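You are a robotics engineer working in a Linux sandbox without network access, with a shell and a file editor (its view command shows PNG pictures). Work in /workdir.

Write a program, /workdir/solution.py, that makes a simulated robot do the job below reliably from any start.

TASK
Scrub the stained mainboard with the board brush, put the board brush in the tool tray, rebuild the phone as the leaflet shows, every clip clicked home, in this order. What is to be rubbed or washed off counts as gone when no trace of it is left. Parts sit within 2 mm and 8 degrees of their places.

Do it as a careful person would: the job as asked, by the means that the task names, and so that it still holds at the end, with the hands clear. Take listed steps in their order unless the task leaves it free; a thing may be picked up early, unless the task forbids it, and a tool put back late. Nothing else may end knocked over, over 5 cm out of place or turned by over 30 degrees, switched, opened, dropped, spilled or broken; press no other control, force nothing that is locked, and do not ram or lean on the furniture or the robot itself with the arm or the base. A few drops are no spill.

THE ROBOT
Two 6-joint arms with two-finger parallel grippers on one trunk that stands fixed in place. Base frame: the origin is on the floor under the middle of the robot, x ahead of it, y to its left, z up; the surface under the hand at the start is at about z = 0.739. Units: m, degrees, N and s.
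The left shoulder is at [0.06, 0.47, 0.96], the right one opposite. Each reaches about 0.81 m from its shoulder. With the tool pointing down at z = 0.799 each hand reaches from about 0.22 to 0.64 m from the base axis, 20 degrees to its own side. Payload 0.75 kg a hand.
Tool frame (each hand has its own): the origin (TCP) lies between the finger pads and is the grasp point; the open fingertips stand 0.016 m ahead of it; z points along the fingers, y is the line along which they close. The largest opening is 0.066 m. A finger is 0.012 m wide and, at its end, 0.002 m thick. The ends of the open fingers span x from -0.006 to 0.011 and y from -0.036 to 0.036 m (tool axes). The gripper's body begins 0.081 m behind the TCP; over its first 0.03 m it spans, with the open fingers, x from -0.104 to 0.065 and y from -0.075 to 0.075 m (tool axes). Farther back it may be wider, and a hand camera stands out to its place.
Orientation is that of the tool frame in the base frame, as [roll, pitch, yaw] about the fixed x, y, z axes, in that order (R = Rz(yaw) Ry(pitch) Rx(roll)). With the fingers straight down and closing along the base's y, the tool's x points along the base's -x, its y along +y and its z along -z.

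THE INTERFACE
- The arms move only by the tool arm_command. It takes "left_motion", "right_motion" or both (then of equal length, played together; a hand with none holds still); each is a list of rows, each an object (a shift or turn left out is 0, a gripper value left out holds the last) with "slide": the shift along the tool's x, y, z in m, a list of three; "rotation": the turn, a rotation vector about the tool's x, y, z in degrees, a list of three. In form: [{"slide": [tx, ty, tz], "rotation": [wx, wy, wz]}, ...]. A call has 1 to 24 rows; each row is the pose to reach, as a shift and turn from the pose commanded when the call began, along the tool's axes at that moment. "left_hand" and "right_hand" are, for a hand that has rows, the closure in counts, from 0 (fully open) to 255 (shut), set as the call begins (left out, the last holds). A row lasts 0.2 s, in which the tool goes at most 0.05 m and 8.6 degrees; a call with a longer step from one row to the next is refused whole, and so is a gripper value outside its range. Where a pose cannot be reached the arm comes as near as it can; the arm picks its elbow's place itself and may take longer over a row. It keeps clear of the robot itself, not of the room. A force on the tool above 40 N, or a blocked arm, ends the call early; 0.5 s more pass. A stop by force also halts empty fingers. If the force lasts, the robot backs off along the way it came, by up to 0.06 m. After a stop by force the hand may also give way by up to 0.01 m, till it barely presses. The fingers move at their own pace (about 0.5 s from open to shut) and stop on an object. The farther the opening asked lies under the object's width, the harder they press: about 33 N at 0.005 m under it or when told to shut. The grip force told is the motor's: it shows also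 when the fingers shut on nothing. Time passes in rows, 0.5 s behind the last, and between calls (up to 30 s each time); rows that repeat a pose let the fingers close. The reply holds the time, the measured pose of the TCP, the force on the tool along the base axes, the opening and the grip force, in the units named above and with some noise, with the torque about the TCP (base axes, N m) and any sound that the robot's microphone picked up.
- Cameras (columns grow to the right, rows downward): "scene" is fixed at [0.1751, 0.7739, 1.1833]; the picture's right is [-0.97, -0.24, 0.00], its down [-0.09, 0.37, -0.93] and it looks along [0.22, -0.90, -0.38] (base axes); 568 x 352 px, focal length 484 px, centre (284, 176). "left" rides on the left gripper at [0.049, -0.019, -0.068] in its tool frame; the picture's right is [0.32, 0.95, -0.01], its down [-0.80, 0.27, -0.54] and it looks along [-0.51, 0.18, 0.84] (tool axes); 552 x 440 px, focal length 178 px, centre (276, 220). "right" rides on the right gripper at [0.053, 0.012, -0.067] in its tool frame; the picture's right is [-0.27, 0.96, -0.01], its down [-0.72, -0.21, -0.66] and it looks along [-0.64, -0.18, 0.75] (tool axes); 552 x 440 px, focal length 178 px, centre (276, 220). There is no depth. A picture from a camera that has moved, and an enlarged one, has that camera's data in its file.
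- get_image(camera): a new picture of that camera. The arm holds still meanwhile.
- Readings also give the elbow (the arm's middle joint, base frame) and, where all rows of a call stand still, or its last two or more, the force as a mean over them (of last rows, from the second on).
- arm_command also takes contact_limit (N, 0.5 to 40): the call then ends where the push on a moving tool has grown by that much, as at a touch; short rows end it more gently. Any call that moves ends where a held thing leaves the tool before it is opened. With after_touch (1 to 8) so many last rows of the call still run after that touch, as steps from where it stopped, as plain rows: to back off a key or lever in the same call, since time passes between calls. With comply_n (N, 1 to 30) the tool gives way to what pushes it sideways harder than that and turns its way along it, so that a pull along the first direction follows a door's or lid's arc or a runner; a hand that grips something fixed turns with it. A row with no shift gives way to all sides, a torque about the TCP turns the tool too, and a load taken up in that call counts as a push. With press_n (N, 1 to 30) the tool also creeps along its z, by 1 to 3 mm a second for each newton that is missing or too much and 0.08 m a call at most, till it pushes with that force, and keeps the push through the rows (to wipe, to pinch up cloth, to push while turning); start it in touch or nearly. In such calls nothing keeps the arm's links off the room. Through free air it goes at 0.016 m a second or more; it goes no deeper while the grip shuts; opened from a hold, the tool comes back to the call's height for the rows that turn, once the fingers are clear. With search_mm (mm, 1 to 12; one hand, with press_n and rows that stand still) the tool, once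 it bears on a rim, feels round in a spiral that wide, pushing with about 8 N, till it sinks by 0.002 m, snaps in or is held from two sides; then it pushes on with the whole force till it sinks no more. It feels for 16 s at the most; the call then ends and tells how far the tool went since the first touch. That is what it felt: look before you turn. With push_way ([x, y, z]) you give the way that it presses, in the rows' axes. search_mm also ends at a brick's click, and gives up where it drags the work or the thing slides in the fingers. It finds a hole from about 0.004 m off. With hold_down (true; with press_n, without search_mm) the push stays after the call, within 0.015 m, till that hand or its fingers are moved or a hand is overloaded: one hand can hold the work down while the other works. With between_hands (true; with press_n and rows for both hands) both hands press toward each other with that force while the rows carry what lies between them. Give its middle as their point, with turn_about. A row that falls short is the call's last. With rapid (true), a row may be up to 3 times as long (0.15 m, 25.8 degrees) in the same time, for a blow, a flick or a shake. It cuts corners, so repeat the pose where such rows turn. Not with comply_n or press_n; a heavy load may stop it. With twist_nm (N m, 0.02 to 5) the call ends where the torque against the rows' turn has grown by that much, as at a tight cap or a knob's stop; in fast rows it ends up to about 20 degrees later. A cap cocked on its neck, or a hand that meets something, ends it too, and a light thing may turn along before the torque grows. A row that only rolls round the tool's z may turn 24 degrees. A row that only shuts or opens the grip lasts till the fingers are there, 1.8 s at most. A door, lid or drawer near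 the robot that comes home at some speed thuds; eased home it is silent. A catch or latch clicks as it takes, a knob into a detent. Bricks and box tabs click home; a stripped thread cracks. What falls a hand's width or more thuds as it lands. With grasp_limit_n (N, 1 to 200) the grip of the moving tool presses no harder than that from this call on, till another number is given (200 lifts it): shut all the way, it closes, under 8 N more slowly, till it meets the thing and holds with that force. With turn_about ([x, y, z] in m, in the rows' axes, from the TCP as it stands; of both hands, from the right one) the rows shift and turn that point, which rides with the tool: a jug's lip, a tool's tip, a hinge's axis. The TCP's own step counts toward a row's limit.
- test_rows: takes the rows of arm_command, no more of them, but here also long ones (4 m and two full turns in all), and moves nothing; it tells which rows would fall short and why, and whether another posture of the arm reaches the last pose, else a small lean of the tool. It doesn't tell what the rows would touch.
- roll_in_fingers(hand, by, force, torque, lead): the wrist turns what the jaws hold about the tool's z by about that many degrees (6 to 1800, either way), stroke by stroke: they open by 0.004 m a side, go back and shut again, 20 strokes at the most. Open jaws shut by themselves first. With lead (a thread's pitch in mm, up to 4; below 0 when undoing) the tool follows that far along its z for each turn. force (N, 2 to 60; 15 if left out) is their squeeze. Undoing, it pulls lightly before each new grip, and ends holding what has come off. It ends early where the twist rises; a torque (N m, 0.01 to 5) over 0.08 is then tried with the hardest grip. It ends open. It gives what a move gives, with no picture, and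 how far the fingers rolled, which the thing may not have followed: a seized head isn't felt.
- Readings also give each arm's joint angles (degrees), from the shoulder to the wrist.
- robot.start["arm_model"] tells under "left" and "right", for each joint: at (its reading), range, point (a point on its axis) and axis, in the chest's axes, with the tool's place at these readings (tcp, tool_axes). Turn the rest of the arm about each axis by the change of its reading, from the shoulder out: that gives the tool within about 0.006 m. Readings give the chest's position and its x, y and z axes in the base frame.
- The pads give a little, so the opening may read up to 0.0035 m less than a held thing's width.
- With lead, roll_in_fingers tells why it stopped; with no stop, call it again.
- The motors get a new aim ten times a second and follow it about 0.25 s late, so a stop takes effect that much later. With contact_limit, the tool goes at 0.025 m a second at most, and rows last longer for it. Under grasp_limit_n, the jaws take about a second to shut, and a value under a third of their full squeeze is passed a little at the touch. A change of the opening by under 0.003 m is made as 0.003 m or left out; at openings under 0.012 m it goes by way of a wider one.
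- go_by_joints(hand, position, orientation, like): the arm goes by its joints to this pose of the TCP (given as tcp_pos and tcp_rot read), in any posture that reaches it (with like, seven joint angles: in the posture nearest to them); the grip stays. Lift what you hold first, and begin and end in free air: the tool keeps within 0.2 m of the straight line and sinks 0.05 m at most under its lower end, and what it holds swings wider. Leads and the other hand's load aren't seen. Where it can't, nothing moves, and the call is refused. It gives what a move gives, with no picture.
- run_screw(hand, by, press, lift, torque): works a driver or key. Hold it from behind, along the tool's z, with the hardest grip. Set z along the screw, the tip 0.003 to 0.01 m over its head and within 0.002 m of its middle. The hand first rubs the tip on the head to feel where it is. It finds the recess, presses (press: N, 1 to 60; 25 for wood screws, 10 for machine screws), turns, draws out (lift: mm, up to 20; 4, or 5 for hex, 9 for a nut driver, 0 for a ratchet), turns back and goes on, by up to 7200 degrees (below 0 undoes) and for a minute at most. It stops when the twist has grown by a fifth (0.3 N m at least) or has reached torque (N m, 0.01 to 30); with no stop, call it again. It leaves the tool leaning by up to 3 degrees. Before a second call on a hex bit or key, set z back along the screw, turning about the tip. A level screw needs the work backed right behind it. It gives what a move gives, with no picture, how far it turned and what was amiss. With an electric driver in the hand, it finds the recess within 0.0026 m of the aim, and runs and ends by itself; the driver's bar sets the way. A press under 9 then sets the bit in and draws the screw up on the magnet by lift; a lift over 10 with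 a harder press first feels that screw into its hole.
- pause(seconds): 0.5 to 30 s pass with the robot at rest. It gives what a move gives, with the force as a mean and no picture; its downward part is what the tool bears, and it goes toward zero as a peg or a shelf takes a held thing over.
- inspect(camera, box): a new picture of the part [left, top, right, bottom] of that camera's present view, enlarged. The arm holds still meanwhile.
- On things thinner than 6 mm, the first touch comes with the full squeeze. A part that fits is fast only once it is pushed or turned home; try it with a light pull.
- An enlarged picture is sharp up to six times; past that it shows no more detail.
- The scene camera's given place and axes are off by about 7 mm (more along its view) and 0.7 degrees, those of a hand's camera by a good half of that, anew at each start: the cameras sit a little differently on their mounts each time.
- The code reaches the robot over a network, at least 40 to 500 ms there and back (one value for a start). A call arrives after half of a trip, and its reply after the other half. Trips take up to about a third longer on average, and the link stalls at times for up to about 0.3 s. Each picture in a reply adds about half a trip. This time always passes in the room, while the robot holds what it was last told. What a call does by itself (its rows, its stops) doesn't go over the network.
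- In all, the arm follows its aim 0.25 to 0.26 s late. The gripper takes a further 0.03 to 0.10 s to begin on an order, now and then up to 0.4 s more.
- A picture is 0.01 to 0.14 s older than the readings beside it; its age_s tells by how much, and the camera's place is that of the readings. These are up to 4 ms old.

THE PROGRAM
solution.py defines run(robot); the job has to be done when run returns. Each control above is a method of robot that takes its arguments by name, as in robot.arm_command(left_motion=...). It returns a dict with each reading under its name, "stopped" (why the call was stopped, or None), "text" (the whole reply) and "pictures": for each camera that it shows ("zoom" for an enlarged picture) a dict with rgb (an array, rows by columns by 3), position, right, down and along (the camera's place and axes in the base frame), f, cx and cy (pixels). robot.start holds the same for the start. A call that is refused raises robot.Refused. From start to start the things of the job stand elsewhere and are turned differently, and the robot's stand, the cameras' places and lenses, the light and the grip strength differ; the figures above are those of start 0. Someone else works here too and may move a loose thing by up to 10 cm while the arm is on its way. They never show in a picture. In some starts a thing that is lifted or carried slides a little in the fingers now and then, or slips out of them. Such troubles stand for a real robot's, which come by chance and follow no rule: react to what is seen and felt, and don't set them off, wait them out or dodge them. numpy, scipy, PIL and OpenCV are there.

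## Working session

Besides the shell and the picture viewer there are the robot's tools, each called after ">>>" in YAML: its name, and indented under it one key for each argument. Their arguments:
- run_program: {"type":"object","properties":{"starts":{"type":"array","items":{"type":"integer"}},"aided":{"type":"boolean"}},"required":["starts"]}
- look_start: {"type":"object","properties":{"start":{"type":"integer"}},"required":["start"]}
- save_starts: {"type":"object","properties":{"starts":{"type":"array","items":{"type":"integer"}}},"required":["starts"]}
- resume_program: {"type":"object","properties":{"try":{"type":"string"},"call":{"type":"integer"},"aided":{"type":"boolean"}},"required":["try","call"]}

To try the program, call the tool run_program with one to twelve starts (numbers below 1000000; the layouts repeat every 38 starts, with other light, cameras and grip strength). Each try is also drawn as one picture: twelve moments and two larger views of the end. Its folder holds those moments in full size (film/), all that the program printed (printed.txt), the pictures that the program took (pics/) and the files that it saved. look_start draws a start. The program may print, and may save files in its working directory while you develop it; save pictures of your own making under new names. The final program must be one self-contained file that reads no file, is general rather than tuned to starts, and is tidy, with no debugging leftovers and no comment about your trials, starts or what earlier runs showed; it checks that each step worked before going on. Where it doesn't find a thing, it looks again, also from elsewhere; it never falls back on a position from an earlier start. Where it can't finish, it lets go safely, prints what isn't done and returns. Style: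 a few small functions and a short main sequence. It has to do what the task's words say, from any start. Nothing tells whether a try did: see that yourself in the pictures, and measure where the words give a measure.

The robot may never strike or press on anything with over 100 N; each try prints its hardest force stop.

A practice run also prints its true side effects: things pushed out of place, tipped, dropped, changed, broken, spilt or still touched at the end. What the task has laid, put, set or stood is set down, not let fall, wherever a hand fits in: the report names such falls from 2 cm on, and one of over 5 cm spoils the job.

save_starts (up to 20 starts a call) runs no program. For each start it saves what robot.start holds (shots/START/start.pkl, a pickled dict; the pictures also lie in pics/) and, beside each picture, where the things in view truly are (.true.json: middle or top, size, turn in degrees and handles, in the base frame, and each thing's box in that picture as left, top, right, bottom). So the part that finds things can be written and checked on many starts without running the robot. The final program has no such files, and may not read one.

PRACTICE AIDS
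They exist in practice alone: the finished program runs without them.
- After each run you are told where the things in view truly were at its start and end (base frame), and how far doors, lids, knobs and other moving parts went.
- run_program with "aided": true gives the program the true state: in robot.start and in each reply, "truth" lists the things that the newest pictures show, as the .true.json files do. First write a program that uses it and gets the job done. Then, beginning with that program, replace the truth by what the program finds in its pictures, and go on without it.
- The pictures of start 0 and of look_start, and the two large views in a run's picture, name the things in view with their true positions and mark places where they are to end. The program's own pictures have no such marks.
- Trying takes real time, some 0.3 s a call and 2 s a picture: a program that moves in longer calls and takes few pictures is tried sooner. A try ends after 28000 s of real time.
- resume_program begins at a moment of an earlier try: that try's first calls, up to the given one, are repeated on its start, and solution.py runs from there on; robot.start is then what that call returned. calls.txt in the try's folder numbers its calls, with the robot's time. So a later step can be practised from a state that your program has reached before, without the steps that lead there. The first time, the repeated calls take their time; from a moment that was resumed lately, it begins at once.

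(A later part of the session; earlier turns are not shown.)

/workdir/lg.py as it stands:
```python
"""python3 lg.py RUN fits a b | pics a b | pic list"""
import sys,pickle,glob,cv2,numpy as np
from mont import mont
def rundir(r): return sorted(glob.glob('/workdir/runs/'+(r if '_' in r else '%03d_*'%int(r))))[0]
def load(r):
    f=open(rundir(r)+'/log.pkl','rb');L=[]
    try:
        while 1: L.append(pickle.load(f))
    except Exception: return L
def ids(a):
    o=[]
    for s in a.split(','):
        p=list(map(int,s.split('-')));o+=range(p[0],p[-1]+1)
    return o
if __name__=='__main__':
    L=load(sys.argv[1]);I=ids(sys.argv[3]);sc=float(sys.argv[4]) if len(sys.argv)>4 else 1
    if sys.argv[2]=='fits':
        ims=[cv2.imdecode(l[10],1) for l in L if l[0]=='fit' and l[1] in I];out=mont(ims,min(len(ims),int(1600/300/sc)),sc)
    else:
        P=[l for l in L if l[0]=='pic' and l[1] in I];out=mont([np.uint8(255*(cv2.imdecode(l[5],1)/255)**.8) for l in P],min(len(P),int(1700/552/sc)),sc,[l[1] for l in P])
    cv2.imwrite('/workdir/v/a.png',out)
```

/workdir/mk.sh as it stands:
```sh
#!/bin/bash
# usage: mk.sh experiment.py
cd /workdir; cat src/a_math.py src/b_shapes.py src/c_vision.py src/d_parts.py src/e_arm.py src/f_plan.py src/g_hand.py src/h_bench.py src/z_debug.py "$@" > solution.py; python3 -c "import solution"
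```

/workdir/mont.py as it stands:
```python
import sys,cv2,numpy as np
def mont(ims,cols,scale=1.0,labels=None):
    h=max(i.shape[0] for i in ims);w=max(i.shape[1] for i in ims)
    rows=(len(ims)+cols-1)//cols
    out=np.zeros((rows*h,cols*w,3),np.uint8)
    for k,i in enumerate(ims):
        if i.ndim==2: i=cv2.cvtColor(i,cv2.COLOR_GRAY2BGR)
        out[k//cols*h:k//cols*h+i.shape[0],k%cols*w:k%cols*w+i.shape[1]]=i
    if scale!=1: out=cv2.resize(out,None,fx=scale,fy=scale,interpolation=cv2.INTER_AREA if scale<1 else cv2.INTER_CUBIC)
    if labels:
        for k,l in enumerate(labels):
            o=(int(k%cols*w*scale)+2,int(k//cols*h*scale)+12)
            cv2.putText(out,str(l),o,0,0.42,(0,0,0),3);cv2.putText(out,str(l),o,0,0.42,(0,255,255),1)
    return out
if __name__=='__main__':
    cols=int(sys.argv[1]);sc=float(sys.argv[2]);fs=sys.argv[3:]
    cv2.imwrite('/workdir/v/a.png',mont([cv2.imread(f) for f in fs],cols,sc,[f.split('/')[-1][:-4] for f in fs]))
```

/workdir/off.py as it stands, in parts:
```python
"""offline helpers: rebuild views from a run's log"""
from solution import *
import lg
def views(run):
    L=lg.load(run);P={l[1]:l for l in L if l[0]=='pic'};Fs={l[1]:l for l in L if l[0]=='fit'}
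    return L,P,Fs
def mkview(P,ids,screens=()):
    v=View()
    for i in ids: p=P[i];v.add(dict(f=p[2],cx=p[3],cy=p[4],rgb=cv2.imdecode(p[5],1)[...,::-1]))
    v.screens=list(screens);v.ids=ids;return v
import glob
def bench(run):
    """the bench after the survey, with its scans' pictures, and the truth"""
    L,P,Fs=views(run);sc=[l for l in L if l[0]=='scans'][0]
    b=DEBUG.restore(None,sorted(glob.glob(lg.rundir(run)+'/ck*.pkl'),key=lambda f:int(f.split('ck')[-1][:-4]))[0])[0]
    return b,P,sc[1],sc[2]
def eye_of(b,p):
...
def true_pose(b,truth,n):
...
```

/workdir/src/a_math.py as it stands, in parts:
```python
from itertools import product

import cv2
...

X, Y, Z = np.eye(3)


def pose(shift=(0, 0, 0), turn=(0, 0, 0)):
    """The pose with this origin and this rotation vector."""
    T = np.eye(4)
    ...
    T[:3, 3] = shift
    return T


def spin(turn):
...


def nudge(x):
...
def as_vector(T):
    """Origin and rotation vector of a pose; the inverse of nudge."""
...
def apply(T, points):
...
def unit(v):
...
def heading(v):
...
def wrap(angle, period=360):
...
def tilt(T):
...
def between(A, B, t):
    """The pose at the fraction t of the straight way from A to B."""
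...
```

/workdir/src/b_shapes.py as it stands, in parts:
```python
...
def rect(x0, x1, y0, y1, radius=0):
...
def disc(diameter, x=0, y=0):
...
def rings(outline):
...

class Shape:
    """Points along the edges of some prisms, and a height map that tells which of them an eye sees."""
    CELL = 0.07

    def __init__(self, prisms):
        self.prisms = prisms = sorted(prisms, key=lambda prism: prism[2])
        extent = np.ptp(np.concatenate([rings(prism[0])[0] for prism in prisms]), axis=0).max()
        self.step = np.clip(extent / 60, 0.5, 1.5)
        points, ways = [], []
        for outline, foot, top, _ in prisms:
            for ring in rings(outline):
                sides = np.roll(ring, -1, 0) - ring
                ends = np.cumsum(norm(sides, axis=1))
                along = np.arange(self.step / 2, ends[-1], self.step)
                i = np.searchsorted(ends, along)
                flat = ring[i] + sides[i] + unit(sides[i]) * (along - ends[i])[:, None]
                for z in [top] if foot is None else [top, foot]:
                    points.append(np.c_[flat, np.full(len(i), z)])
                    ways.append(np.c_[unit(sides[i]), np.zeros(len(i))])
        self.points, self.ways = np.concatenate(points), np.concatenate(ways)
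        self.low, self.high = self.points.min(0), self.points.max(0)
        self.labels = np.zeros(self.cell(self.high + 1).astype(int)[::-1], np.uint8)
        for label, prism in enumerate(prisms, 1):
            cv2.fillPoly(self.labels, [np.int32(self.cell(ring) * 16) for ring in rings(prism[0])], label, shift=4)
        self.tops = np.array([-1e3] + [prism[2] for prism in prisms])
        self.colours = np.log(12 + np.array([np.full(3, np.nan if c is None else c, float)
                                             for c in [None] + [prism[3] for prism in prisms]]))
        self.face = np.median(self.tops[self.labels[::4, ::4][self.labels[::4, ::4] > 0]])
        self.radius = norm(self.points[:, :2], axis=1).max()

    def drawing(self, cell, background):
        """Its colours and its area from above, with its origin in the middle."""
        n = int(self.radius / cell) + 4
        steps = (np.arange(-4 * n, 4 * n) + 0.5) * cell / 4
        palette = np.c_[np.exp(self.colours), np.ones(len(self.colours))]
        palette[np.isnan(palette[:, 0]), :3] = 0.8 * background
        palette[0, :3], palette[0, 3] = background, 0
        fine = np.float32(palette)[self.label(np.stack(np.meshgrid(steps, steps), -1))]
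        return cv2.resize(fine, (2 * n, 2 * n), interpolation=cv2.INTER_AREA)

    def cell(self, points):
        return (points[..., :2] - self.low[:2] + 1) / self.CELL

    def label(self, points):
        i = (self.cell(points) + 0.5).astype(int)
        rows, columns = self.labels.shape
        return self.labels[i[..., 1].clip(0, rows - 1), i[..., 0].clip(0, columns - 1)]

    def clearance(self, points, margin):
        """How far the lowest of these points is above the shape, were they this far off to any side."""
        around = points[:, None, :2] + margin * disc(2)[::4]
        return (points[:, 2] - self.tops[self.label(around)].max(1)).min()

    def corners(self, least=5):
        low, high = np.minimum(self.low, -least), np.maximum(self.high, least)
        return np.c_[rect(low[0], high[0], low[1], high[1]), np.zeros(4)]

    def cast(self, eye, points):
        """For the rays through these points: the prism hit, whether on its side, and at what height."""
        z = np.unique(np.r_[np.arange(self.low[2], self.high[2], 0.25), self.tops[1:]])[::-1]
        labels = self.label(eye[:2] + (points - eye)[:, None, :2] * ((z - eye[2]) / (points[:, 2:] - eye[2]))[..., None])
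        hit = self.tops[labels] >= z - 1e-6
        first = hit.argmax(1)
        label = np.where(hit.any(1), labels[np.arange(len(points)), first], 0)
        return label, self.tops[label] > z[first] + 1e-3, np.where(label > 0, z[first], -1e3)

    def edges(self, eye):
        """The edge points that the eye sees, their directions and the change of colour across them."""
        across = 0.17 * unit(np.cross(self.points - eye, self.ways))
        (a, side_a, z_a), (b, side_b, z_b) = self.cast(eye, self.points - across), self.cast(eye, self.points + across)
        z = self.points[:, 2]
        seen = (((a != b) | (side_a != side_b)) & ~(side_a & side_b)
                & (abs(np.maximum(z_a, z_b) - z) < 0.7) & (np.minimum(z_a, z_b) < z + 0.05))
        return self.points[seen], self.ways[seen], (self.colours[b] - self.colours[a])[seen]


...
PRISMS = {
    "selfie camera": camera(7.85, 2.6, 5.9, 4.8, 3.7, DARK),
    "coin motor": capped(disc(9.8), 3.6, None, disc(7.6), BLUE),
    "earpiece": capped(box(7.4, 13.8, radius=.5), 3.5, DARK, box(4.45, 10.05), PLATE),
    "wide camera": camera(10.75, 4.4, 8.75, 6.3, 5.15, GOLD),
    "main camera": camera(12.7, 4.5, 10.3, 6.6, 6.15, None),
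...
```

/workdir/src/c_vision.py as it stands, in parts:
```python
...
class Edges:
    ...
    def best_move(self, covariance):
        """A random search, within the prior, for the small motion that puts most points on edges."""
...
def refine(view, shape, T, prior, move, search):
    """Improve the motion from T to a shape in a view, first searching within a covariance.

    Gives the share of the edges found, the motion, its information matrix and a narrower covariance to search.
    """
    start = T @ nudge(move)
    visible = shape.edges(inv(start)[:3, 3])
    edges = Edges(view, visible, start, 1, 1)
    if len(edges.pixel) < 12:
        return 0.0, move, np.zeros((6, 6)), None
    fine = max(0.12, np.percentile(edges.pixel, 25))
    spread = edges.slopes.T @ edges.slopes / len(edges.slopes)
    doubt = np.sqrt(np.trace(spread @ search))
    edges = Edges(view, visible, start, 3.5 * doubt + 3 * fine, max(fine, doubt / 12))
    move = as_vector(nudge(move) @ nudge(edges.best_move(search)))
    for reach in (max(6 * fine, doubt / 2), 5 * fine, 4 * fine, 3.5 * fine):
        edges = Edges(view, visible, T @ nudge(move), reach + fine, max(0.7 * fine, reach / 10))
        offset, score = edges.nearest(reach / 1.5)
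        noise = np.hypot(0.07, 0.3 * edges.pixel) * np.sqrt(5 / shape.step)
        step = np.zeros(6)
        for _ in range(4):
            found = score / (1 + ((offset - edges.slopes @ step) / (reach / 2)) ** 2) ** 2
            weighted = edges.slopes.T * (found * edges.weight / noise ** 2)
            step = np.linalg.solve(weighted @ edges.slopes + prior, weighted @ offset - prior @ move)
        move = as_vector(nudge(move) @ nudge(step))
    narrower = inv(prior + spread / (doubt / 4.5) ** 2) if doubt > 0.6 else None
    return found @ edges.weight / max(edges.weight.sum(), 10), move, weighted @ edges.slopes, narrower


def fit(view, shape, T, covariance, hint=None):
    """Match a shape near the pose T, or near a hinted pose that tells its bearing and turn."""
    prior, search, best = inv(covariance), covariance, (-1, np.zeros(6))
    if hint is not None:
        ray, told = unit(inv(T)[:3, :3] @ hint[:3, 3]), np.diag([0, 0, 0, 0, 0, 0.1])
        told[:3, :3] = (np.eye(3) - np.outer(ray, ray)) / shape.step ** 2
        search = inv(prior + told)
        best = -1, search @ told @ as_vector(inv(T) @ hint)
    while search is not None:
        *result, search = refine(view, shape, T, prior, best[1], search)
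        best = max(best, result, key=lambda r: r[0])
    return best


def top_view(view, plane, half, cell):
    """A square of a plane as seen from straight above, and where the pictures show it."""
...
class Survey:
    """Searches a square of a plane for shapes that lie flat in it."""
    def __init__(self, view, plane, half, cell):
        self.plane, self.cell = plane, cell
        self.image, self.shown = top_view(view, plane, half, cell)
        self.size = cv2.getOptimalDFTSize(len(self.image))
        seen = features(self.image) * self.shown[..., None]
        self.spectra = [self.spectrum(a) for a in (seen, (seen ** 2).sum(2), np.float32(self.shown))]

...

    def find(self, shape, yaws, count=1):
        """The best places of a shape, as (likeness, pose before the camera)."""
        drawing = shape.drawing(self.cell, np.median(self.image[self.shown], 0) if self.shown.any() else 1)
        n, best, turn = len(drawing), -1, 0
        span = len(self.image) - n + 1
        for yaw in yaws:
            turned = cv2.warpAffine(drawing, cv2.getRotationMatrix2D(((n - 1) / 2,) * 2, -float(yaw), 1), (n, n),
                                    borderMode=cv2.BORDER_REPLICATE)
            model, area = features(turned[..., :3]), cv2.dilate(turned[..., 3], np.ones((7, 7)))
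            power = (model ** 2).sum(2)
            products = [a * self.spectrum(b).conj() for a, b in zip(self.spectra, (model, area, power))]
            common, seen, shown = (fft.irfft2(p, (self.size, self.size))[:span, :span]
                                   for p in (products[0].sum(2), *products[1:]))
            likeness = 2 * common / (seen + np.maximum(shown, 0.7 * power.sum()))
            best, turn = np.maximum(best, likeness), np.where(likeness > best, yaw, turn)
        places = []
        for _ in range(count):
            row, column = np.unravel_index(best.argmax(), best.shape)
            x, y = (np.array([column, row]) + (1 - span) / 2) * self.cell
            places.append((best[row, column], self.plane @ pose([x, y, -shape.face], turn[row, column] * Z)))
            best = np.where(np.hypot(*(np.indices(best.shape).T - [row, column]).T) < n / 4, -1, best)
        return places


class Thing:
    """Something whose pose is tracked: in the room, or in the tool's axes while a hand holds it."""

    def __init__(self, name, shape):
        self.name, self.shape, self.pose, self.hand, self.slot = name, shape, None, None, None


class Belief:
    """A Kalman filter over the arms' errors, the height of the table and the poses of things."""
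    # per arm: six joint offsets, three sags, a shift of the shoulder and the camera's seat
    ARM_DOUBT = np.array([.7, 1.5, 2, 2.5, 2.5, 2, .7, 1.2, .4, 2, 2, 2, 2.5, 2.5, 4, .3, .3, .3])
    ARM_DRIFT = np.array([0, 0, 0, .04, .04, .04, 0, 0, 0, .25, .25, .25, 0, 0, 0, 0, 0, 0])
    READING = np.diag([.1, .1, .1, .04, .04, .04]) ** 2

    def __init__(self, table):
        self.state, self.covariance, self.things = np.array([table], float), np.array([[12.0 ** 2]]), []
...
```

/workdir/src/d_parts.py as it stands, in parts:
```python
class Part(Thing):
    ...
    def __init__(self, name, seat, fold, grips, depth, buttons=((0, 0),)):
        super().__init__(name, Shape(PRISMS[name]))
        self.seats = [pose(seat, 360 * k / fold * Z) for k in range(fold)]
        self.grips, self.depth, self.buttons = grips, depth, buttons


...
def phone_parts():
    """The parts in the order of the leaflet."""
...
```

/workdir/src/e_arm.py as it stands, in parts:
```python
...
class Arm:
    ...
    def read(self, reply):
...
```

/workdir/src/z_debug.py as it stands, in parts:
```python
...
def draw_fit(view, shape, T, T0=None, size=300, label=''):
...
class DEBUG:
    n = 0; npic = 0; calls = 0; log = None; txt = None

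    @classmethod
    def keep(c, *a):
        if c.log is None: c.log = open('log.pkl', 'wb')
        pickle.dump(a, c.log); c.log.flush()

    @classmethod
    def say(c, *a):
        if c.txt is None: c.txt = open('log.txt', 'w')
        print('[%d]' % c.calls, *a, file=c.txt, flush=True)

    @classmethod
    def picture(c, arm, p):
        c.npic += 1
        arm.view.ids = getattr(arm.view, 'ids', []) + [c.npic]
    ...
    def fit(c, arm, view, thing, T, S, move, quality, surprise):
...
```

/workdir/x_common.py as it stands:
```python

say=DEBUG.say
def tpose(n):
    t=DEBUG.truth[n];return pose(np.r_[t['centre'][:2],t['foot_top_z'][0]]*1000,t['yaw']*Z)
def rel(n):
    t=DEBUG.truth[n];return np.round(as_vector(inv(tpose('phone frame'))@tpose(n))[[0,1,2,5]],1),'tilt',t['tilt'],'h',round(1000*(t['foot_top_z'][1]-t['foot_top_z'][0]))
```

View /workdir/v/a.png

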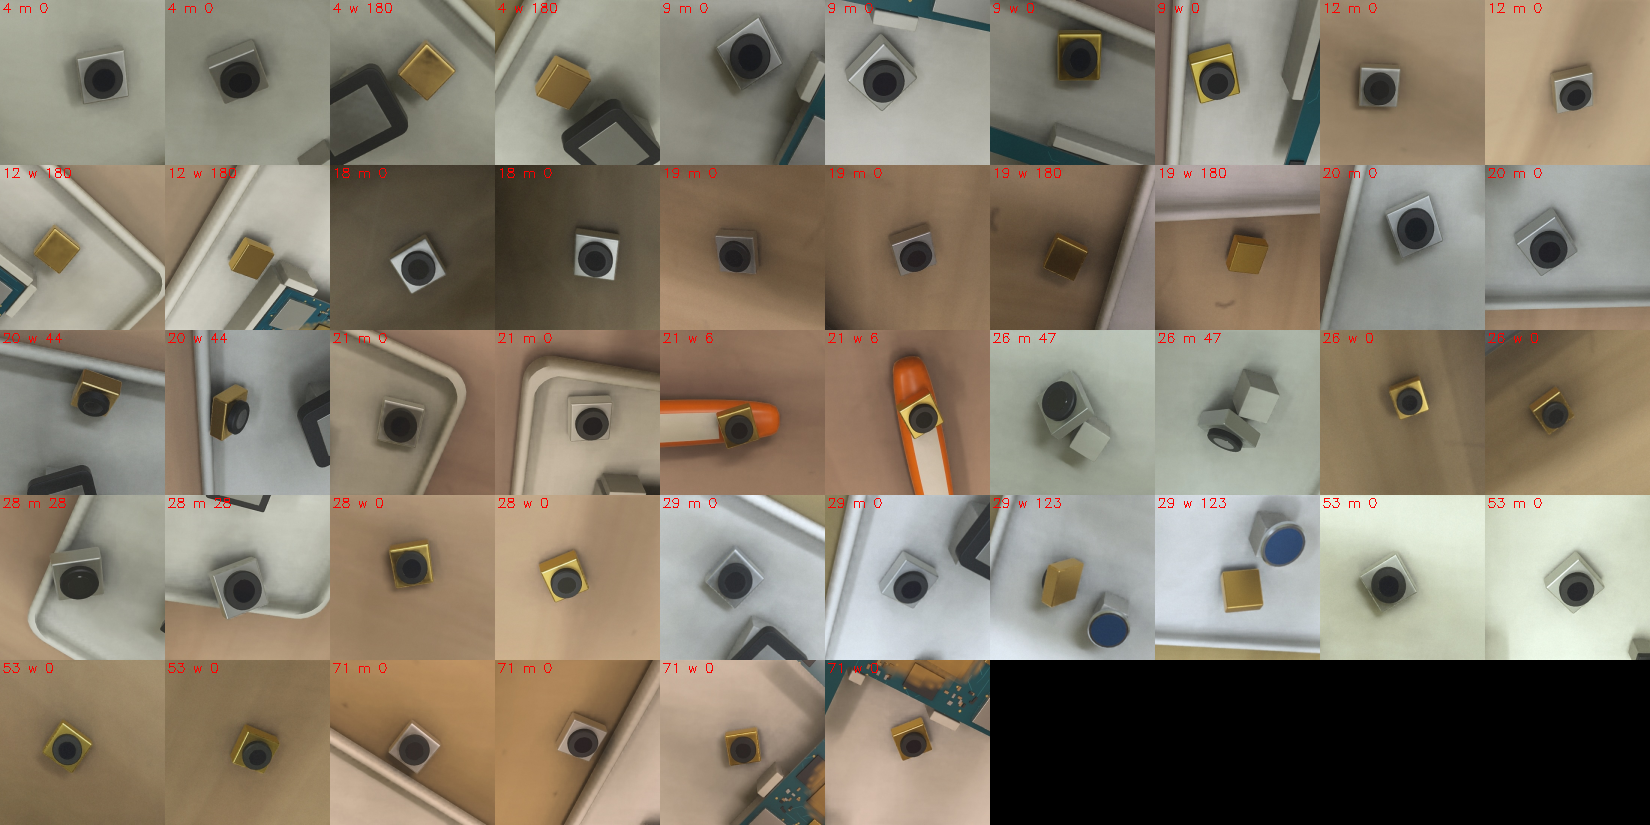

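```bash
cd /workdir && cp -r src src_ctx4 && python3 - <<'E'
import re
s=open('src/b_shapes.py').read()
a=s.index('class Shape:');b=s.index('TIP = ')
new='''class Shape:
    """Points along the edges of some prisms, and a height map that tells which of them an eye sees."""
    CELL = 0.07

    def __init__(self, prisms):
        self.prisms = prisms = sorted(prisms, key=lambda prism: prism[2])
        extent = np.ptp(np.concatenate([rings(prism[0])[0] for prism in prisms]), axis=0).max()
        self.step = np.clip(extent / 60, 0.5, 1.5)
        traces = [self.trace(ring, foot, top) for outline, foot, top, _ in prisms for ring in rings(outline)]
        self.points, self.ways = np.hsplit(np.concatenate(traces), 2)
        self.low, self.high = self.points.min(0), self.points.max(0)
        self.labels = np.zeros(self.cell(self.high + 1).astype(int)[::-1], np.uint8)
        for label, prism in enumerate(prisms, 1):
            cv2.fillPoly(self.labels, [np.int32(self.cell(ring) * 16) for ring in rings(prism[0])], label, shift=4)
        self.tops = np.array([-1e3] + [prism[2] for prism in prisms])
        self.colours = np.log(12 + np.array([np.full(3, np.nan if c is None else c, float)
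                                             for c in [None] + [prism[3] for prism in prisms]]))
        self.face = np.median(self.tops[self.labels[::4, ::4][self.labels[::4, ::4] > 0]])
        self.radius = norm(self.points - self.face * Z, axis=1).max()
        self.hull = np.r_[self.points[::3], self.points[::3] * [1, 1, 0]]

    def trace(self, ring, foot, top):
        """Rows of point and direction along the edges of one wall."""
        sides = np.roll(ring, -1, 0) - ring
        ends, ways = np.cumsum(norm(sides, axis=1)), unit(sides)
        along = np.arange(self.step / 2, ends[-1], self.step)
        i = np.searchsorted(ends, along)
        flat = ring[i] + sides[i] + ways[i] * (along - ends[i])[:, None]
        rows = [np.c_[flat, np.full(len(i), z), ways[i], np.zeros(len(i))] for z in (top, foot) if z is not None]
        if foot is not None:
            rows += [[[*corner, z, *Z]] for corner in ring[(ways * np.roll(ways, 1, 0)).sum(1) < 0.5]
                     for z in np.arange(foot + self.step, top - self.step / 2, self.step)]
        return np.concatenate(rows)

    def cell(self, points):
        return (points[..., :2] - self.low[:2] + 1) / self.CELL

    def label(self, points):
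        i = (self.cell(points) + 0.5).astype(int)
        rows, columns = self.labels.shape
        return self.labels[i[..., 1].clip(0, rows - 1), i[..., 0].clip(0, columns - 1)]

    def clearance(self, points, margin):
        """How far the lowest of these points is above the shape, were they this far off to any side."""
        tops = np.max([self.tops[self.label(points[..., :2] + shift)] for shift in disc(2 * margin)[::4]], 0)
        return (points[..., 2] - tops).min(-1)

    def corners(self, least=5):
        low, high = np.minimum(self.low, -least), np.maximum(self.high, least)
        return np.c_[rect(low[0], high[0], low[1], high[1]), np.zeros(4)]

    def cast(self, eye, points):
        """For the rays through these points: the prism hit, whether on its side, and how far before the point."""
        axis = np.argmax(abs(eye) * [1, 1, max(2, self.radius / 4)])
        levels = np.arange(self.low[axis] - 0.25, self.high[axis] + 0.5, 0.25)
        levels = np.union1d(levels, self.tops[1:] if axis == 2 else [])[::-1 if eye[axis] > 0 else 1]
        rays, rows = unit(points - eye), np.arange(len(points))
        depth = (levels - points[:, [axis]]) / rays[:, [axis]]
        samples = points[:, None] + rays[:, None] * depth[..., None]
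        labels, z = self.label(samples), samples[..., 2]
        hit = (self.low[2] < z + 1e-4) & (z - 1e-4 < self.tops[labels])
        first = hit.argmax(1)
        label, before = np.where(hit.any(1), labels[rows, first], 0), z[rows, first - 1]
        side = (self.low[2] < before + 1e-4) & (before - 1e-4 < self.tops[label])
        return label, side, np.where(label > 0, -depth[rows, first], -1e3)

    def edges(self, eye):
        """The edge points that the eye sees, their directions and the change of colour across them."""
        across = 0.17 * unit(np.cross(self.points - eye, self.ways))
        (a, side_a, near_a), (b, side_b, near_b) = (self.cast(eye, self.points + s * across) for s in (-1, 1))
        distinct = np.where(side_a & side_b, abs(near_a - near_b) > 1, (a != b) | (side_a != side_b))
        seen = distinct & (abs(np.maximum(near_a, near_b)) < 0.8) & (np.minimum(near_a, near_b) < 0.2)
        return self.points[seen], self.ways[seen], (self.colours[b] - self.colours[a])[seen]

    def drawing(self, cell, background, attitude):
        """Its colours and its area from above when it is turned so, with the middle of its face in the middle."""
        n = int(self.radius / cell) + 4
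        steps = (np.arange(-3 * n, 3 * n) + 0.5) * cell / 3
        points = (np.stack(np.meshgrid(steps, steps), -1) @ attitude[:2, :3] + self.face * Z).reshape(-1, 3)
        label, side = self.cast(1e4 * attitude[2, :3], points)[:2] if tilt(attitude) else (self.label(points), False)
        palette = np.c_[np.exp(self.colours), np.ones(len(self.colours))]
        palette[np.isnan(palette[:, 0]), :3] = 0.8 * background
        palette[0, :3], palette[0, 3] = background, 0
        fine = np.float32(palette)[label]
        fine[side] *= [0.7, 0.7, 0.7, 1]
        return cv2.resize(fine.reshape(6 * n, 6 * n, 4), (2 * n, 2 * n), interpolation=cv2.INTER_AREA)


'''
open('src/b_shapes.py','w').write(s[:a]+new+s[b:])
s=open('src/c_vision.py').read()
s=s.replace('''    def find(self, shape, yaws, count=1):
        """The best places of a shape, as (likeness, pose before the camera)."""
        drawing = shape.drawing(self.cell, np.median(self.image[self.shown], 0) if self.shown.any() else 1)
''','''    def find(self, shape, yaws, count=1, attitude=np.eye(4)):
        """The best places of a shape, as (likeness, pose before the camera)."""
        drawing = shape.drawing(self.cell, self.background, attitude)
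''').replace('''        self.size = cv2.getOptimalDFTSize(len(self.image))
''','''        self.size = cv2.getOptimalDFTSize(len(self.image))
        self.background = np.median(self.image[self.shown], 0) if self.shown.any() else 1
''').replace('''self.plane @ pose([x, y, -shape.face], turn[row, column] * Z)))
''','''self.plane @ T @ pose(-shape.face * Z)))
''').replace('''            places.append((best''','''            T = pose([x, y, 0], turn[row, column] * Z) @ attitude
            places.append((best''').replace('''    move = as_vector(nudge(move) @ nudge(edges.best_move(search)))
''','''    if len(edges.pixel):
        move = as_vector(nudge(move) @ nudge(edges.best_move(search)))
''')
a=s.index('class Thing:');b=s.index('class Belief')
s=s[:a]+'''def guesses(thing, view, eye, point, within):
    """For each way that a thing may lie: how like it something near the point looks, and its pose in the room."""
    shape, ray = thing.shape, unit(eye[:3, 3] - point)
    facing = np.degrees(np.arccos(ray[2])) * unit(np.cross(Z, ray))
    flat, square_on = (Survey(view, inv(eye) @ pose(point, turn), shape.radius + 5 * shape.step + within, shape.step)
                       for turn in (0 * Z, facing))
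    found = [(flat if tilt(attitude) % 180 == 0 else square_on).find(shape, yaws, 1, attitude)[0]
             for attitude, yaws in thing.lies()]
    return [(likeness, eye @ T) for likeness, T in found]


def recognise(thing, sights, point, within):
    """The pose near the point that explains two sights best, and a score for it. A sight is a view and its eye."""
    slack, results = np.diag([.5, .5, .5, .5, .5, .5]) ** 2, []
    found = [(*guess, order) for order in (sights, sights[::-1]) for guess in guesses(thing, *order[0], point, within)]
    for likeness, T, order in sorted(found, key=lambda guess: -guess[0])[:min(6, len(found) // 2)]:
        ray = unit((inv(T) @ order[0][1])[:3, 3])
        covariance, qualities = np.diag([.7, .7, .7, 10, 10, 6]) ** 2, []
        covariance[:3, :3] += 8 ** 2 * np.outer(ray, ray)
        for view, eye in 2 * order:
            quality, move, information = fit(view, thing.shape, inv(eye) @ T, covariance + slack)
            T, covariance = T @ nudge(move), inv(inv(covariance + slack) + information)
            qualities.append(quality)
        results.append((min(qualities[2:]) + likeness, T))
        DEBUG.guess(thing, likeness, qualities, T)
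    return max(results, key=lambda result: result[0])


class Thing:
    """Something whose pose is tracked: in the room, or in the tool's axes while a hand holds it.

    fold tells in how many turns about its z it looks the same.
    """

    def __init__(self, name, shape, fold=1):
        self.name, self.shape, self.fold, self.pose, self.hand, self.slot = name, shape, fold, None, None, None

    def lies(self, coarse=1):
        """Attitudes and turns to search it in: upright, upside down and, if it is chunky, all between."""
        step, chunky = coarse * np.clip(130 / self.shape.radius, 3, 15), self.shape.high[2] > self.shape.radius / 3
        return ([(spin(lean * X), np.arange(0, 360 / self.fold, step)) for lean in (0, 180)]
                + [(spin(lean * X) @ spin(side * Z), np.arange(0, 360, step)) for lean in chunky * (28, 55, 90, 125, 152)
                   for side in np.arange(0, 360 / self.fold, 45 * coarse)])


'''+s[b:]
open('src/c_vision.py','w').write(s)
s=open('src/z_debug.py').read()
s=s.replace('''    @classmethod
    def move(c, arm):''','''    @classmethod
    def guess(c, thing, likeness, qualities, T):
        c.guesses = getattr(c, 'guesses', [])[-20:] + [(round(float(likeness), 2), np.array(qualities), round(tilt(T)), T[:3, 3])]

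    @classmethod
    def move(c, arm):''')
open('src/z_debug.py','w').write(s)
s=open('src/d_parts.py').read()
s=s.replace("super().__init__(name, Shape(PRISMS[name]))","super().__init__(name, Shape(PRISMS[name]), fold)")
open('src/d_parts.py','w').write(s)
E
./mk.sh x_common.py x7.py; cat > t10.py <<'E'
from off import *
import re,sys
from mont import mont
ims=[];parts={p.name:p for p in phone_parts()}
for s in (4,9,12,18,19,20,21,26,28,29,53,71):
    r='030_start%d'%s;b,P,sc,tr=bench(r)
    for m in re.finditer(r'\] (\w+ camera) pics to (\d+) (\d+)',open(lg.rundir(r)+'/log.txt').read()):
        S=[(mkview(P,[i]),P[i][8]) for i in (int(m[2])-1,int(m[2]))];p=parts[m[1]];t0=time.time()
        pt=np.r_[np.array(tr[m[1]]['centre'][:2])*1000,b.belief.table+10]
        sc,T=recognise(p,S,pt,15);g=max(DEBUG.guesses[-6:],key=lambda g:g[0]+g[1][2:].min());t0=time.time()-t0
        o=parts['wide camera' if m[1][0]=='m' else 'main camera'];so=recognise(o,S,pt,15)[0]
        print(s,m[1][0],m[3],'score %.2f'%sc,g[0],g[1],'tilt',g[2],'low %.1f'%(apply(T,p.shape.points)[:,2].min()-b.belief.table),'other %.2f'%so,'%.1fs'%t0)
        for v,e in S: ims.append(draw_fit(v,p.shape,inv(e)@T,None,160,'%d %s %d'%(s,m[3],g[2])))
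cv2.imwrite('v/a.png',mont(ims,10,1))
E
python3 t10.py
```

```text
Traceback (most recent call last):
  File "/workdir/t10.py", line 10, in <module>
    sc,T=recognise(p,S,pt,15);g=max(DEBUG.guesses[-6:],key=lambda g:g[0]+g[1][2:].min());t0=time.time()-t0
         ~~~~~~~~~^^^^^^^^^^^
  File "/workdir/solution.py", line 561, in recognise
    found = [(*guess, order) for order in (sights, sights[::-1]) for guess in guesses(thing, *order[0], point, within)]
                                                                              ~~~~~~~^^^^^^^^^^^^^^^^^^^^^^^^^^^^^^^^^
  File "/workdir/solution.py", line 554, in guesses
    for attitude, yaws in thing.lies()]
                          ~~~~~~~~~~^^
  File "/workdir/solution.py", line 588, in lies
    + [(spin(lean * X) @ spin(side * Z), np.arange(0, 360, step)) for lean in chunky * (28, 55, 90, 125, 152)
                                                                              ~~~~~~~^~~~~~~~~~~~~~~~~~~~~~~~
TypeError: can't multiply sequence by non-int of type 'numpy.bool'
```

View /workdir/v/a.png

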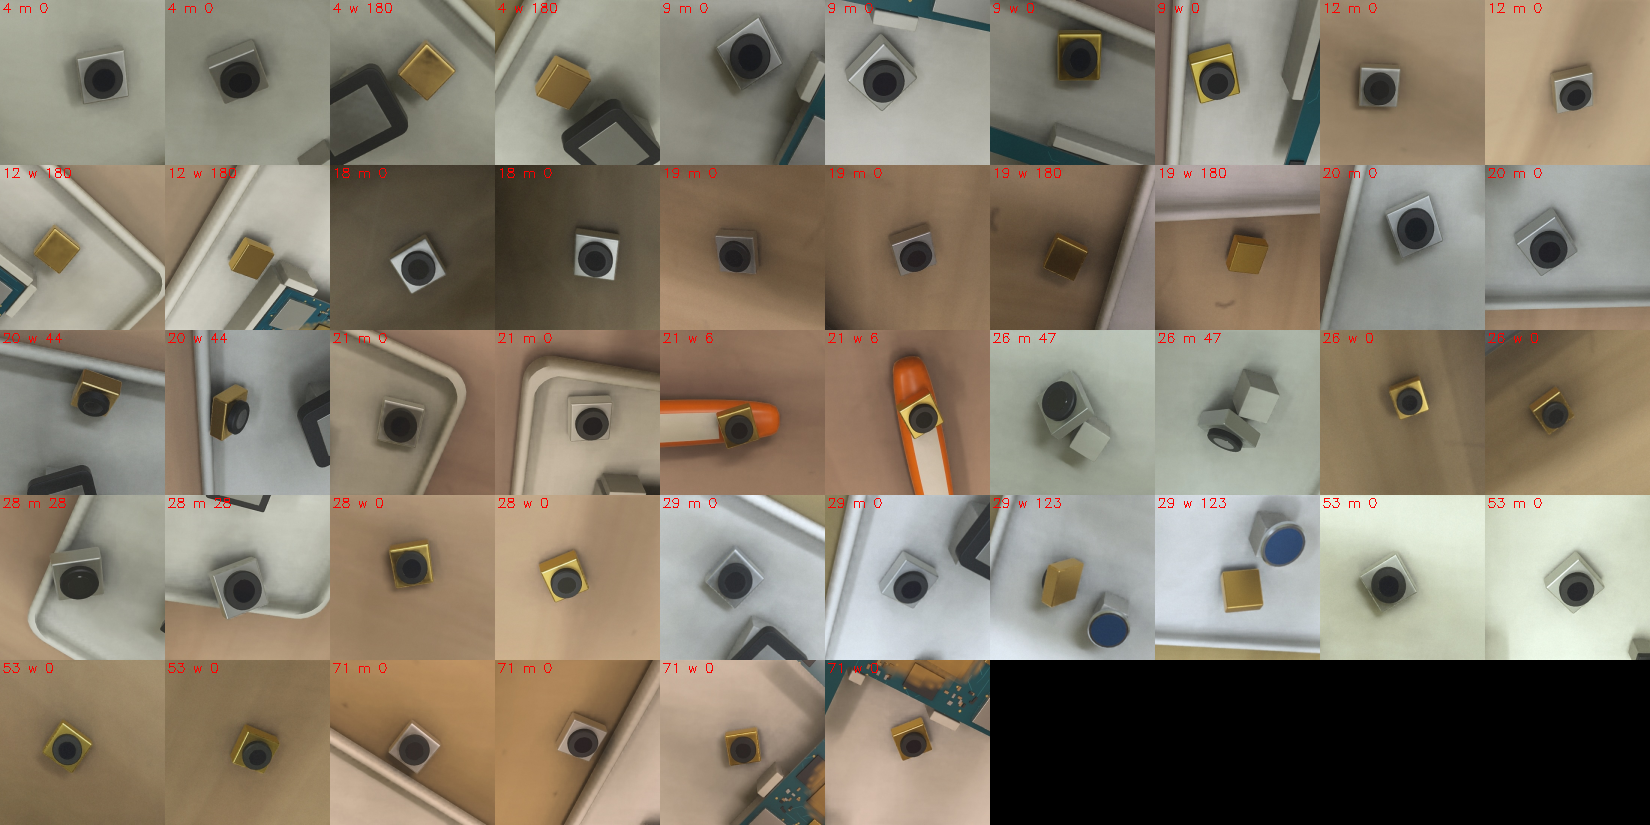

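```bash
cd /workdir && python3 - <<'E'
s=open('src/c_vision.py').read()
s=s.replace('''for lean in chunky * (28, 55, 90, 125, 152)
                   for side in np.arange(0, 360 / self.fold, 45 * coarse)])''','''for lean in (28, 55, 90, 125, 152)
                   for side in np.arange(0, 360 / self.fold, 45 * coarse) if chunky])''')
open('src/c_vision.py','w').write(s)
E
./mk.sh x_common.py x7.py; python3 t10.py
```

```text
4 m 0 score 1.31 0.78 [0.57 0.5  0.57 0.52] tilt 3 low 3.0 other 0.71 3.1s
4 w 180 score 1.16 0.54 [0.76 0.67 0.63 0.65] tilt 178 low 2.6 other 0.56 2.1s
9 m 0 score 1.34 0.72 [0.63 0.67 0.62 0.68] tilt 1 low 3.8 other 0.94 2.8s
9 w 0 score 1.44 0.81 [0.76 0.62 0.75 0.63] tilt 0 low 3.6 other 0.82 2.0s
12 m 0 score 1.29 0.69 [0.65 0.59 0.63 0.6 ] tilt 2 low -1.7 other 0.57 2.4s
12 w 180 score 1.26 0.59 [0.82 0.81 0.67 0.82] tilt 177 low 1.8 other 0.79 2.0s
18 m 0 score 1.22 0.52 [0.72 0.75 0.71 0.75] tilt 2 low -0.3 other 0.62 2.6s
19 m 0 score 1.21 0.63 [0.62 0.58 0.61 0.58] tilt 1 low 0.1 other 0.49 2.7s
19 w 180 score 1.06 0.5 [0.87 0.57 0.86 0.56] tilt 179 low -0.1 other 0.81 2.1s
20 m 0 score 1.34 0.76 [0.64 0.54 0.65 0.58] tilt 2 low 3.1 other 0.86 2.4s
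20 w 44 score 1.09 0.67 [0.44 0.46 0.42 0.46] tilt 40 low 3.0 other 0.80 2.4s
21 m 0 score 1.26 0.72 [0.54 0.66 0.54 0.69] tilt 1 low 2.5 other 0.80 2.3s
21 w 6 score 1.20 0.61 [0.6  0.63 0.59 0.64] tilt 7 low 7.5 other 0.73 2.2s
26 m 47 score 0.85 0.6 [0.33 0.25 0.32 0.26] tilt 50 low 4.6 other 0.62 2.4s
26 w 0 score 1.35 0.79 [0.56 0.63 0.56 0.63] tilt 3 low -0.2 other 0.68 1.9s
28 m 28 score 1.21 0.7 [0.63 0.5  0.63 0.51] tilt 28 low 3.8 other 0.59 2.6s
28 w 0 score 1.33 0.75 [0.6  0.61 0.58 0.61] tilt 1 low -1.1 other 0.69 2.2s
29 m 0 score 1.37 0.76 [0.61 0.62 0.61 0.62] tilt 1 low 4.1 other 0.72 2.4s
29 w 123 score 1.16 0.57 [0.65 0.77 0.59 0.79] tilt 122 low 4.1 other 0.68 2.0s
53 m 0 score 1.43 0.8 [0.63 0.65 0.63 0.65] tilt 1 low 2.9 other 1.00 2.5s
53 w 0 score 1.40 0.79 [0.65 0.61 0.62 0.61] tilt 1 low -1.2 other 0.68 2.1s
71 m 0 score 1.25 0.58 [0.69 0.73 0.67 0.75] tilt 1 low -1.8 other 0.70 2.6s
71 w 0 score 1.47 0.8 [0.77 0.66 0.74 0.67] tilt 1 low 3.2 other 0.78 2.0s
```

View /workdir/v/a.png

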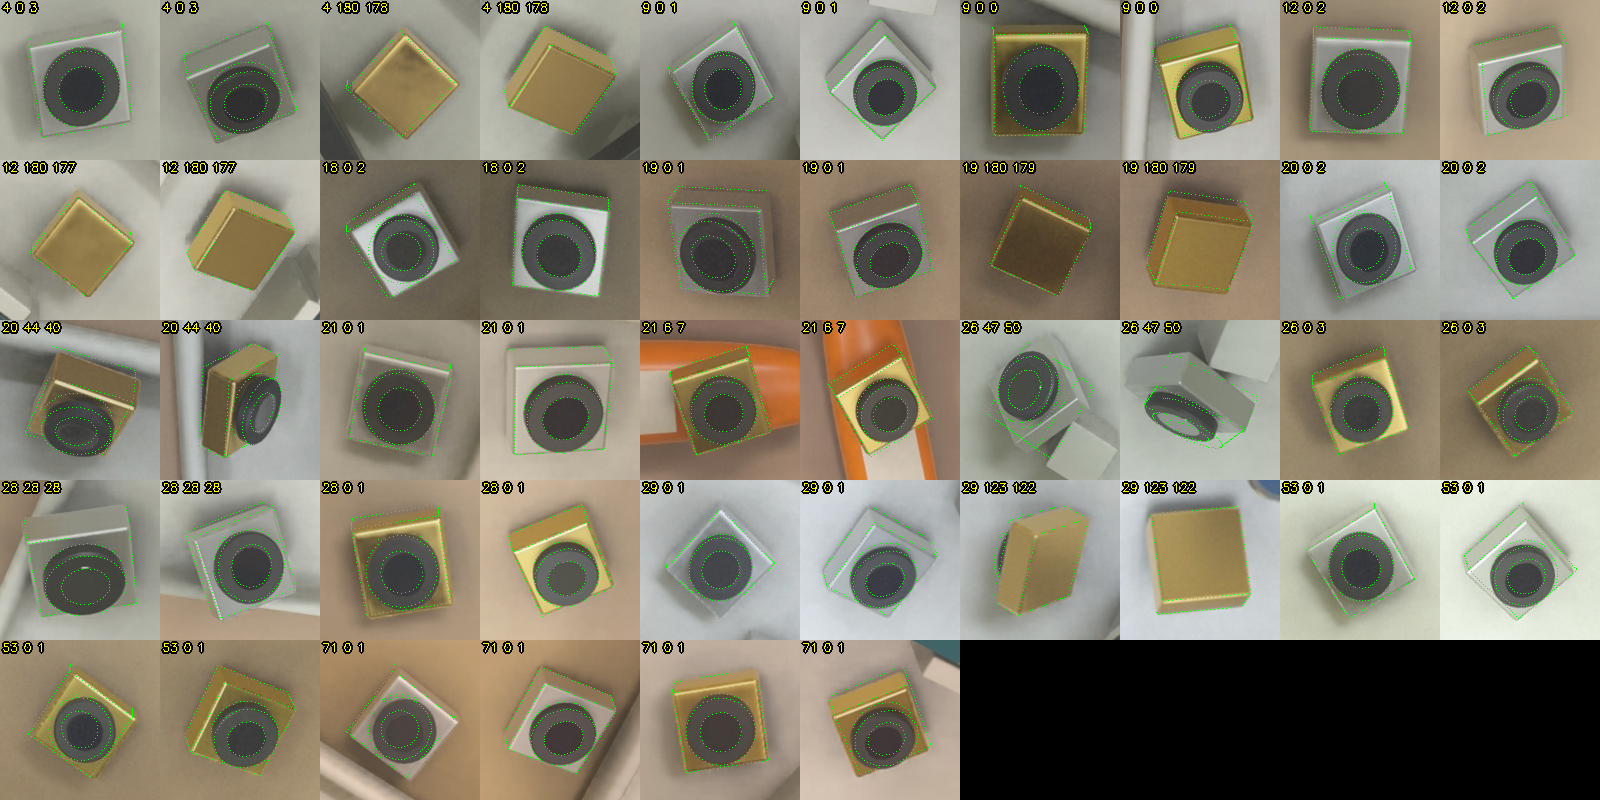

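```bash
cd /workdir && python3 - <<'E'
s=open('src/c_vision.py').read()
a=s.index('def recognise');b=s.index('class Thing:')
s=s[:a]+'''def triangulate(shape, sights, T):
    """Fit a shape near the pose T in two sights. Gives the share of its edges found, and its pose."""
    ray, slack = unit((inv(T) @ sights[0][1])[:3, 3]), 0.5 ** 2 * np.eye(6)
    covariance, qualities = np.diag([.7, .7, .7, 10, 10, 6]) ** 2, []
    covariance[:3, :3] += 8 ** 2 * np.outer(ray, ray)
    for view, eye in 2 * sights:
        quality, move, information = fit(view, shape, inv(eye) @ T, covariance + slack)
        T, covariance = T @ nudge(move), inv(inv(covariance + slack) + information)
        qualities.append(quality)
    return np.sqrt(qualities[-1] * qualities[-2]), T


def recognise(thing, sights, point, within):
    """A score for the pose near the point that explains two sights best, and that pose. A sight is a view and its eye."""
    found = [(*guess, order) for order in (sights, sights[::-1]) for guess in guesses(thing, *order[0], point, within)]
    found = sorted(found, key=lambda guess: -guess[0])[:min(5, len(found) // 2)]
    likeness, quality, T = max(((likeness, *triangulate(thing.shape, order, T)) for likeness, T, order in found),
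                               key=lambda result: result[0] + result[1])
    if thing.fold == 4:
        quality, T = max((triangulate(thing.shape, sights, T @ spin(yaw * Z)) for yaw in range(0, 90, 15)), key=first)
    DEBUG.guess(thing, likeness, quality, T)
    return likeness + quality, T


'''+s[b:]
s=s.replace("key=lambda r: r[0]","key=first")
open('src/c_vision.py','w').write(s)
s=open('src/a_math.py').read()
s=s.replace("from itertools import product\n","from operator import itemgetter\n").replace("X, Y, Z = np.eye(3)\n","X, Y, Z = np.eye(3)\nfirst = itemgetter(0)\n")
open('src/a_math.py','w').write(s)
s=open('src/b_shapes.py').read()
s=s.replace("first = hit.argmax(1)","k = hit.argmax(1)").replace("labels[rows, first]","labels[rows, k]").replace("z[rows, first - 1]","z[rows, k - 1]").replace("depth[rows, first]","depth[rows, k]")
open('src/b_shapes.py','w').write(s)
E
./mk.sh x_common.py x7.py; sed -i 's/g=max(DEBUG.guesses.*min());/g=DEBUG.guesses[-1];/; s/(4,9,12,18,19,20,21,26,28,29,53,71)/(19,20,26,53)/' t10.py; python3 t10.py
cat > t11.py <<'E'
from off import *
import sys
parts=phone_parts()
for s in map(int,sys.argv[1:]):
    b,P,sc,tr=bench('030_start%d'%s);C={p.name:[] for p in parts};t0=time.time()
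    for ids,screens,eye,centre,half in sc:
        v=mkview(P,ids,screens);eye=eye_of(b,P[ids[-1]]);S={}
        for p in parts:
            cell=.8 if p.shape.radius<12 else 1.3 if p.shape.radius<36 else 2
            if cell not in S: S[cell]=Survey(v,inv(eye)@pose([*centre[:2],b.belief.table+15]),half+25*cell,cell)
            at,yaws=p.lies(1.5)[0]
            C[p.name]+=[(l,eye@T) for l,T in S[cell].find(p.shape,yaws,2)]
    o=[]
    for p in parts:
        T0=true_pose(b,tr,p.name) if p.name in tr else None
        if T0 is None: o.append('??');continue
        good=[(l,T) for l,T in C[p.name] if norm((T-T0)[:2,3])<12];bad=max(l for l,T in C[p.name] if norm((T-T0)[:2,3])>=12)
        l,T=max(good,key=first) if good else (0,T0)
        dy=wrap(heading(T[:,0])-heading(T0[:,0]),360/p.fold)
        o.append('%2d/%2d%s%s'%(l*100,bad*100,'!' if bad>l else ' ','y' if abs(dy)>15 else ' '))
    print('%2d'%s,*o,'%.0fs'%(time.time()-t0))
E
(python3 t11.py 4 9 12 18 19 20 > /tmp/a.txt & python3 t11.py 21 26 28 29 53 71 > /tmp/b.txt; wait); echo "   selfie  coin    earp    wide    main    board   speak   charg   batt    ribbon  shield  finger  cover   bezel"; cat /tmp/a.txt /tmp/b.txt
```

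```text
19 m 0 score 1.23 0.63 0.595488968584754 tilt 1 low 0.1 other 0.60 3.5s
19 w 180 score 1.26 0.5 0.7650832096649398 tilt 178 low -0.5 other 0.76 2.5s
20 m 0 score 1.37 0.76 0.6079611435000335 tilt 2 low 3.2 other 0.94 3.4s
20 w 44 score 1.11 0.67 0.4426406887101232 tilt 40 low 3.0 other 0.82 2.8s
26 m 47 score 1.13 0.6 0.535609952480713 tilt 48 low 3.8 other 0.73 3.6s
26 w 0 score 1.38 0.79 0.5929365181397979 tilt 3 low -0.1 other 0.85 2.7s
53 m 0 score 1.44 0.8 0.6396021021569821 tilt 1 low 2.9 other 1.01 3.0s
53 w 0 score 1.41 0.79 0.62043434839049 tilt 1 low -1.1 other 0.83 2.8s
   selfie  coin    earp    wide    main    board   speak   charg   batt    ribbon  shield  finger  cover   bezel
 4 75/68   78/74   81/51   44/61!  62/74!y 56/39   77/57   64/39   72/56   77/68    0/45!  80/56   69/43   87/76   29s
 9 78/78!   0/70!  60/51   72/66   79/74 y 57/40   87/47   70/42   61/50   77/67    0/38!  73/54   70/49   81/65   28s
12 74/72   89/75   75/55    0/60!  63/67!y 62/34   84/48   71/45   78/50   79/72   32/49!  82/66   41/53!  79/43   25s
18 74/66   83/52   72/48    0/61!   0/78!  45/36   82/48   71/41   74/41   79/71    0/50!   0/61!  67/38   80/50   28s
19 72/70   84/71   72/54    0/52!  65/72!y 60/40   81/52   74/41   76/48   77/77   53/53   80/63   72/46   87/65   29s
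20 73/77!  80/67   54/62!  58/68!  84/67 y 44/41   79/53   70/41   73/50   74/68   28/41!  63/60   76/43   72/54   27s
21 83/83   59/75!  81/47    0/62!  56/76!y 58/39   85/49   75/41   76/48   78/78   66/43   77/49   48/42   86/71   28s
26 76/75   68/68!  77/54   66/54    0/65!  60/44   84/50   67/41   72/59   68/78!  54/50   58/53   56/61!  84/52   30s
28 81/70   73/75!  80/65    0/66!  76/79!y 62/45   83/48   69/39   66/54   76/69    0/45!  84/57   76/47   81/64   29s
29 75/78!  85/74   81/55   54/76!  85/78   37/39!  78/48   68/45   75/48   81/72   45/45   84/64   71/41   84/66   26s
53 87/74   82/70   83/52   65/71!  83/81 y 54/39   85/49   74/43   77/57   76/72   57/43   71/58   75/50   75/75!  26s
71 74/70   79/73   75/60   77/61   43/73!  54/38   78/51   42/40   69/46   66/68!  40/50!  81/59   61/39   81/78   27s
```

```bash
cd /workdir && cat > t12.py <<'E'
from off import *
import sys
from mont import mont
b,P,sc,tr=bench('030_start'+sys.argv[1]);ims=[]
for ids,screens,eye,centre,half in sorted(sc,key=lambda s:(-s[3][0],-s[3][1])):
    v=mkview(P,ids,screens);eye=eye_of(b,P[ids[-1]]);pl=pose([*centre[:2],b.belief.table+15])
    im,sh=top_view(v,inv(eye)@pl,190,.9);im=np.uint8(255*((im*sh[...,None]-12).clip(0,255)/255)**.8)[...,::-1].copy()
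    for n in tr:
        x,y=(true_pose(b,tr,n)[:2,3]-centre[:2]+190)/.9
        if n in PRISMS: cv2.circle(im,(int(x),int(y)),16,(0,0,255))
    ims.append(np.ascontiguousarray(im.transpose(1,0,2)[::-1,::-1]));print(centre[:2],eye[:3,3]-centre)
cv2.imwrite('v/a.png',mont(ims,4,1))
E
python3 t12.py 18
```

```text
Traceback (most recent call last):
  File "/workdir/t12.py", line 9, in <module>
    x,y=(true_pose(b,tr,n)[:2,3]-centre[:2]+190)/.9
         ~~~~~~~~~^^^^^^^^
  File "/workdir/off.py", line 21, in true_pose
    return level(b.phone.pose)@inv(tp(truth['phone frame']))@tp(truth[n])
                                                             ~~^^^^^^^^^^
  File "/workdir/off.py", line 20, in tp
    def tp(t): return pose(np.r_[(t.get('centre') or t['top'])[:2],t['foot_top_z'][0] if 'foot_top_z' in t else t['top'][2]-.004]*1000,t['yaw']*Z)
                                                                                                                ~^^^^^^^
KeyError: 'top'
```

View /workdir/v/a.png

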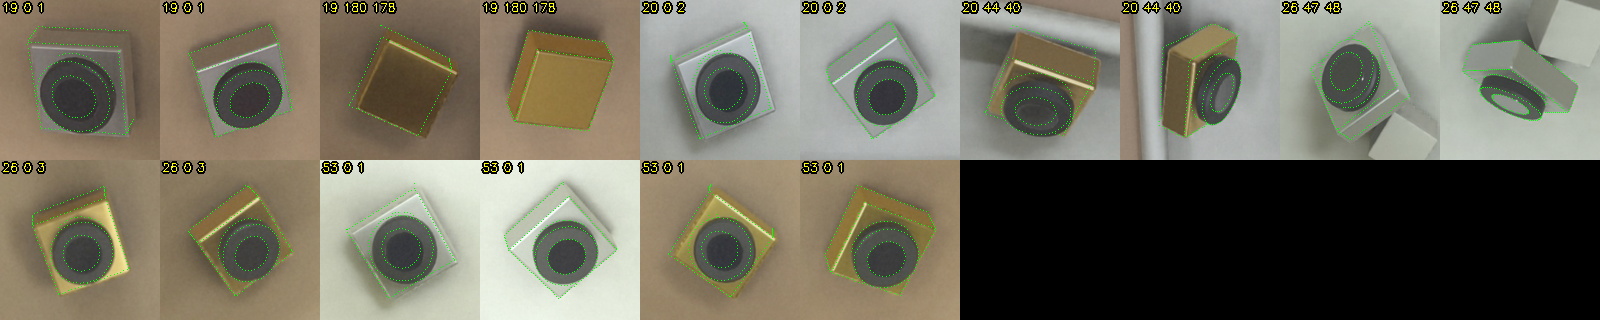

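```bash
cd /workdir && sed -i 's/    for n in tr:/    for n in set(tr)\&set(PRISMS):/' t12.py && python3 t12.py 18
```

```text
[620. 390.] [-108.17    7.39  373.94]
[620. 110.] [-148.4    86.23  350.12]
[ 620. -170.] [-152.14  -78.72  352.61]
[ 620. -450.] [-107.03   -0.72  377.38]
[340. 390.] [-41.15   2.29 387.02]
[340. 110.] [-30.97  26.15 382.19]
[ 340. -170.] [-27.72 -26.67 387.93]
[ 340. -450.] [-38.46   1.92 390.74]
```

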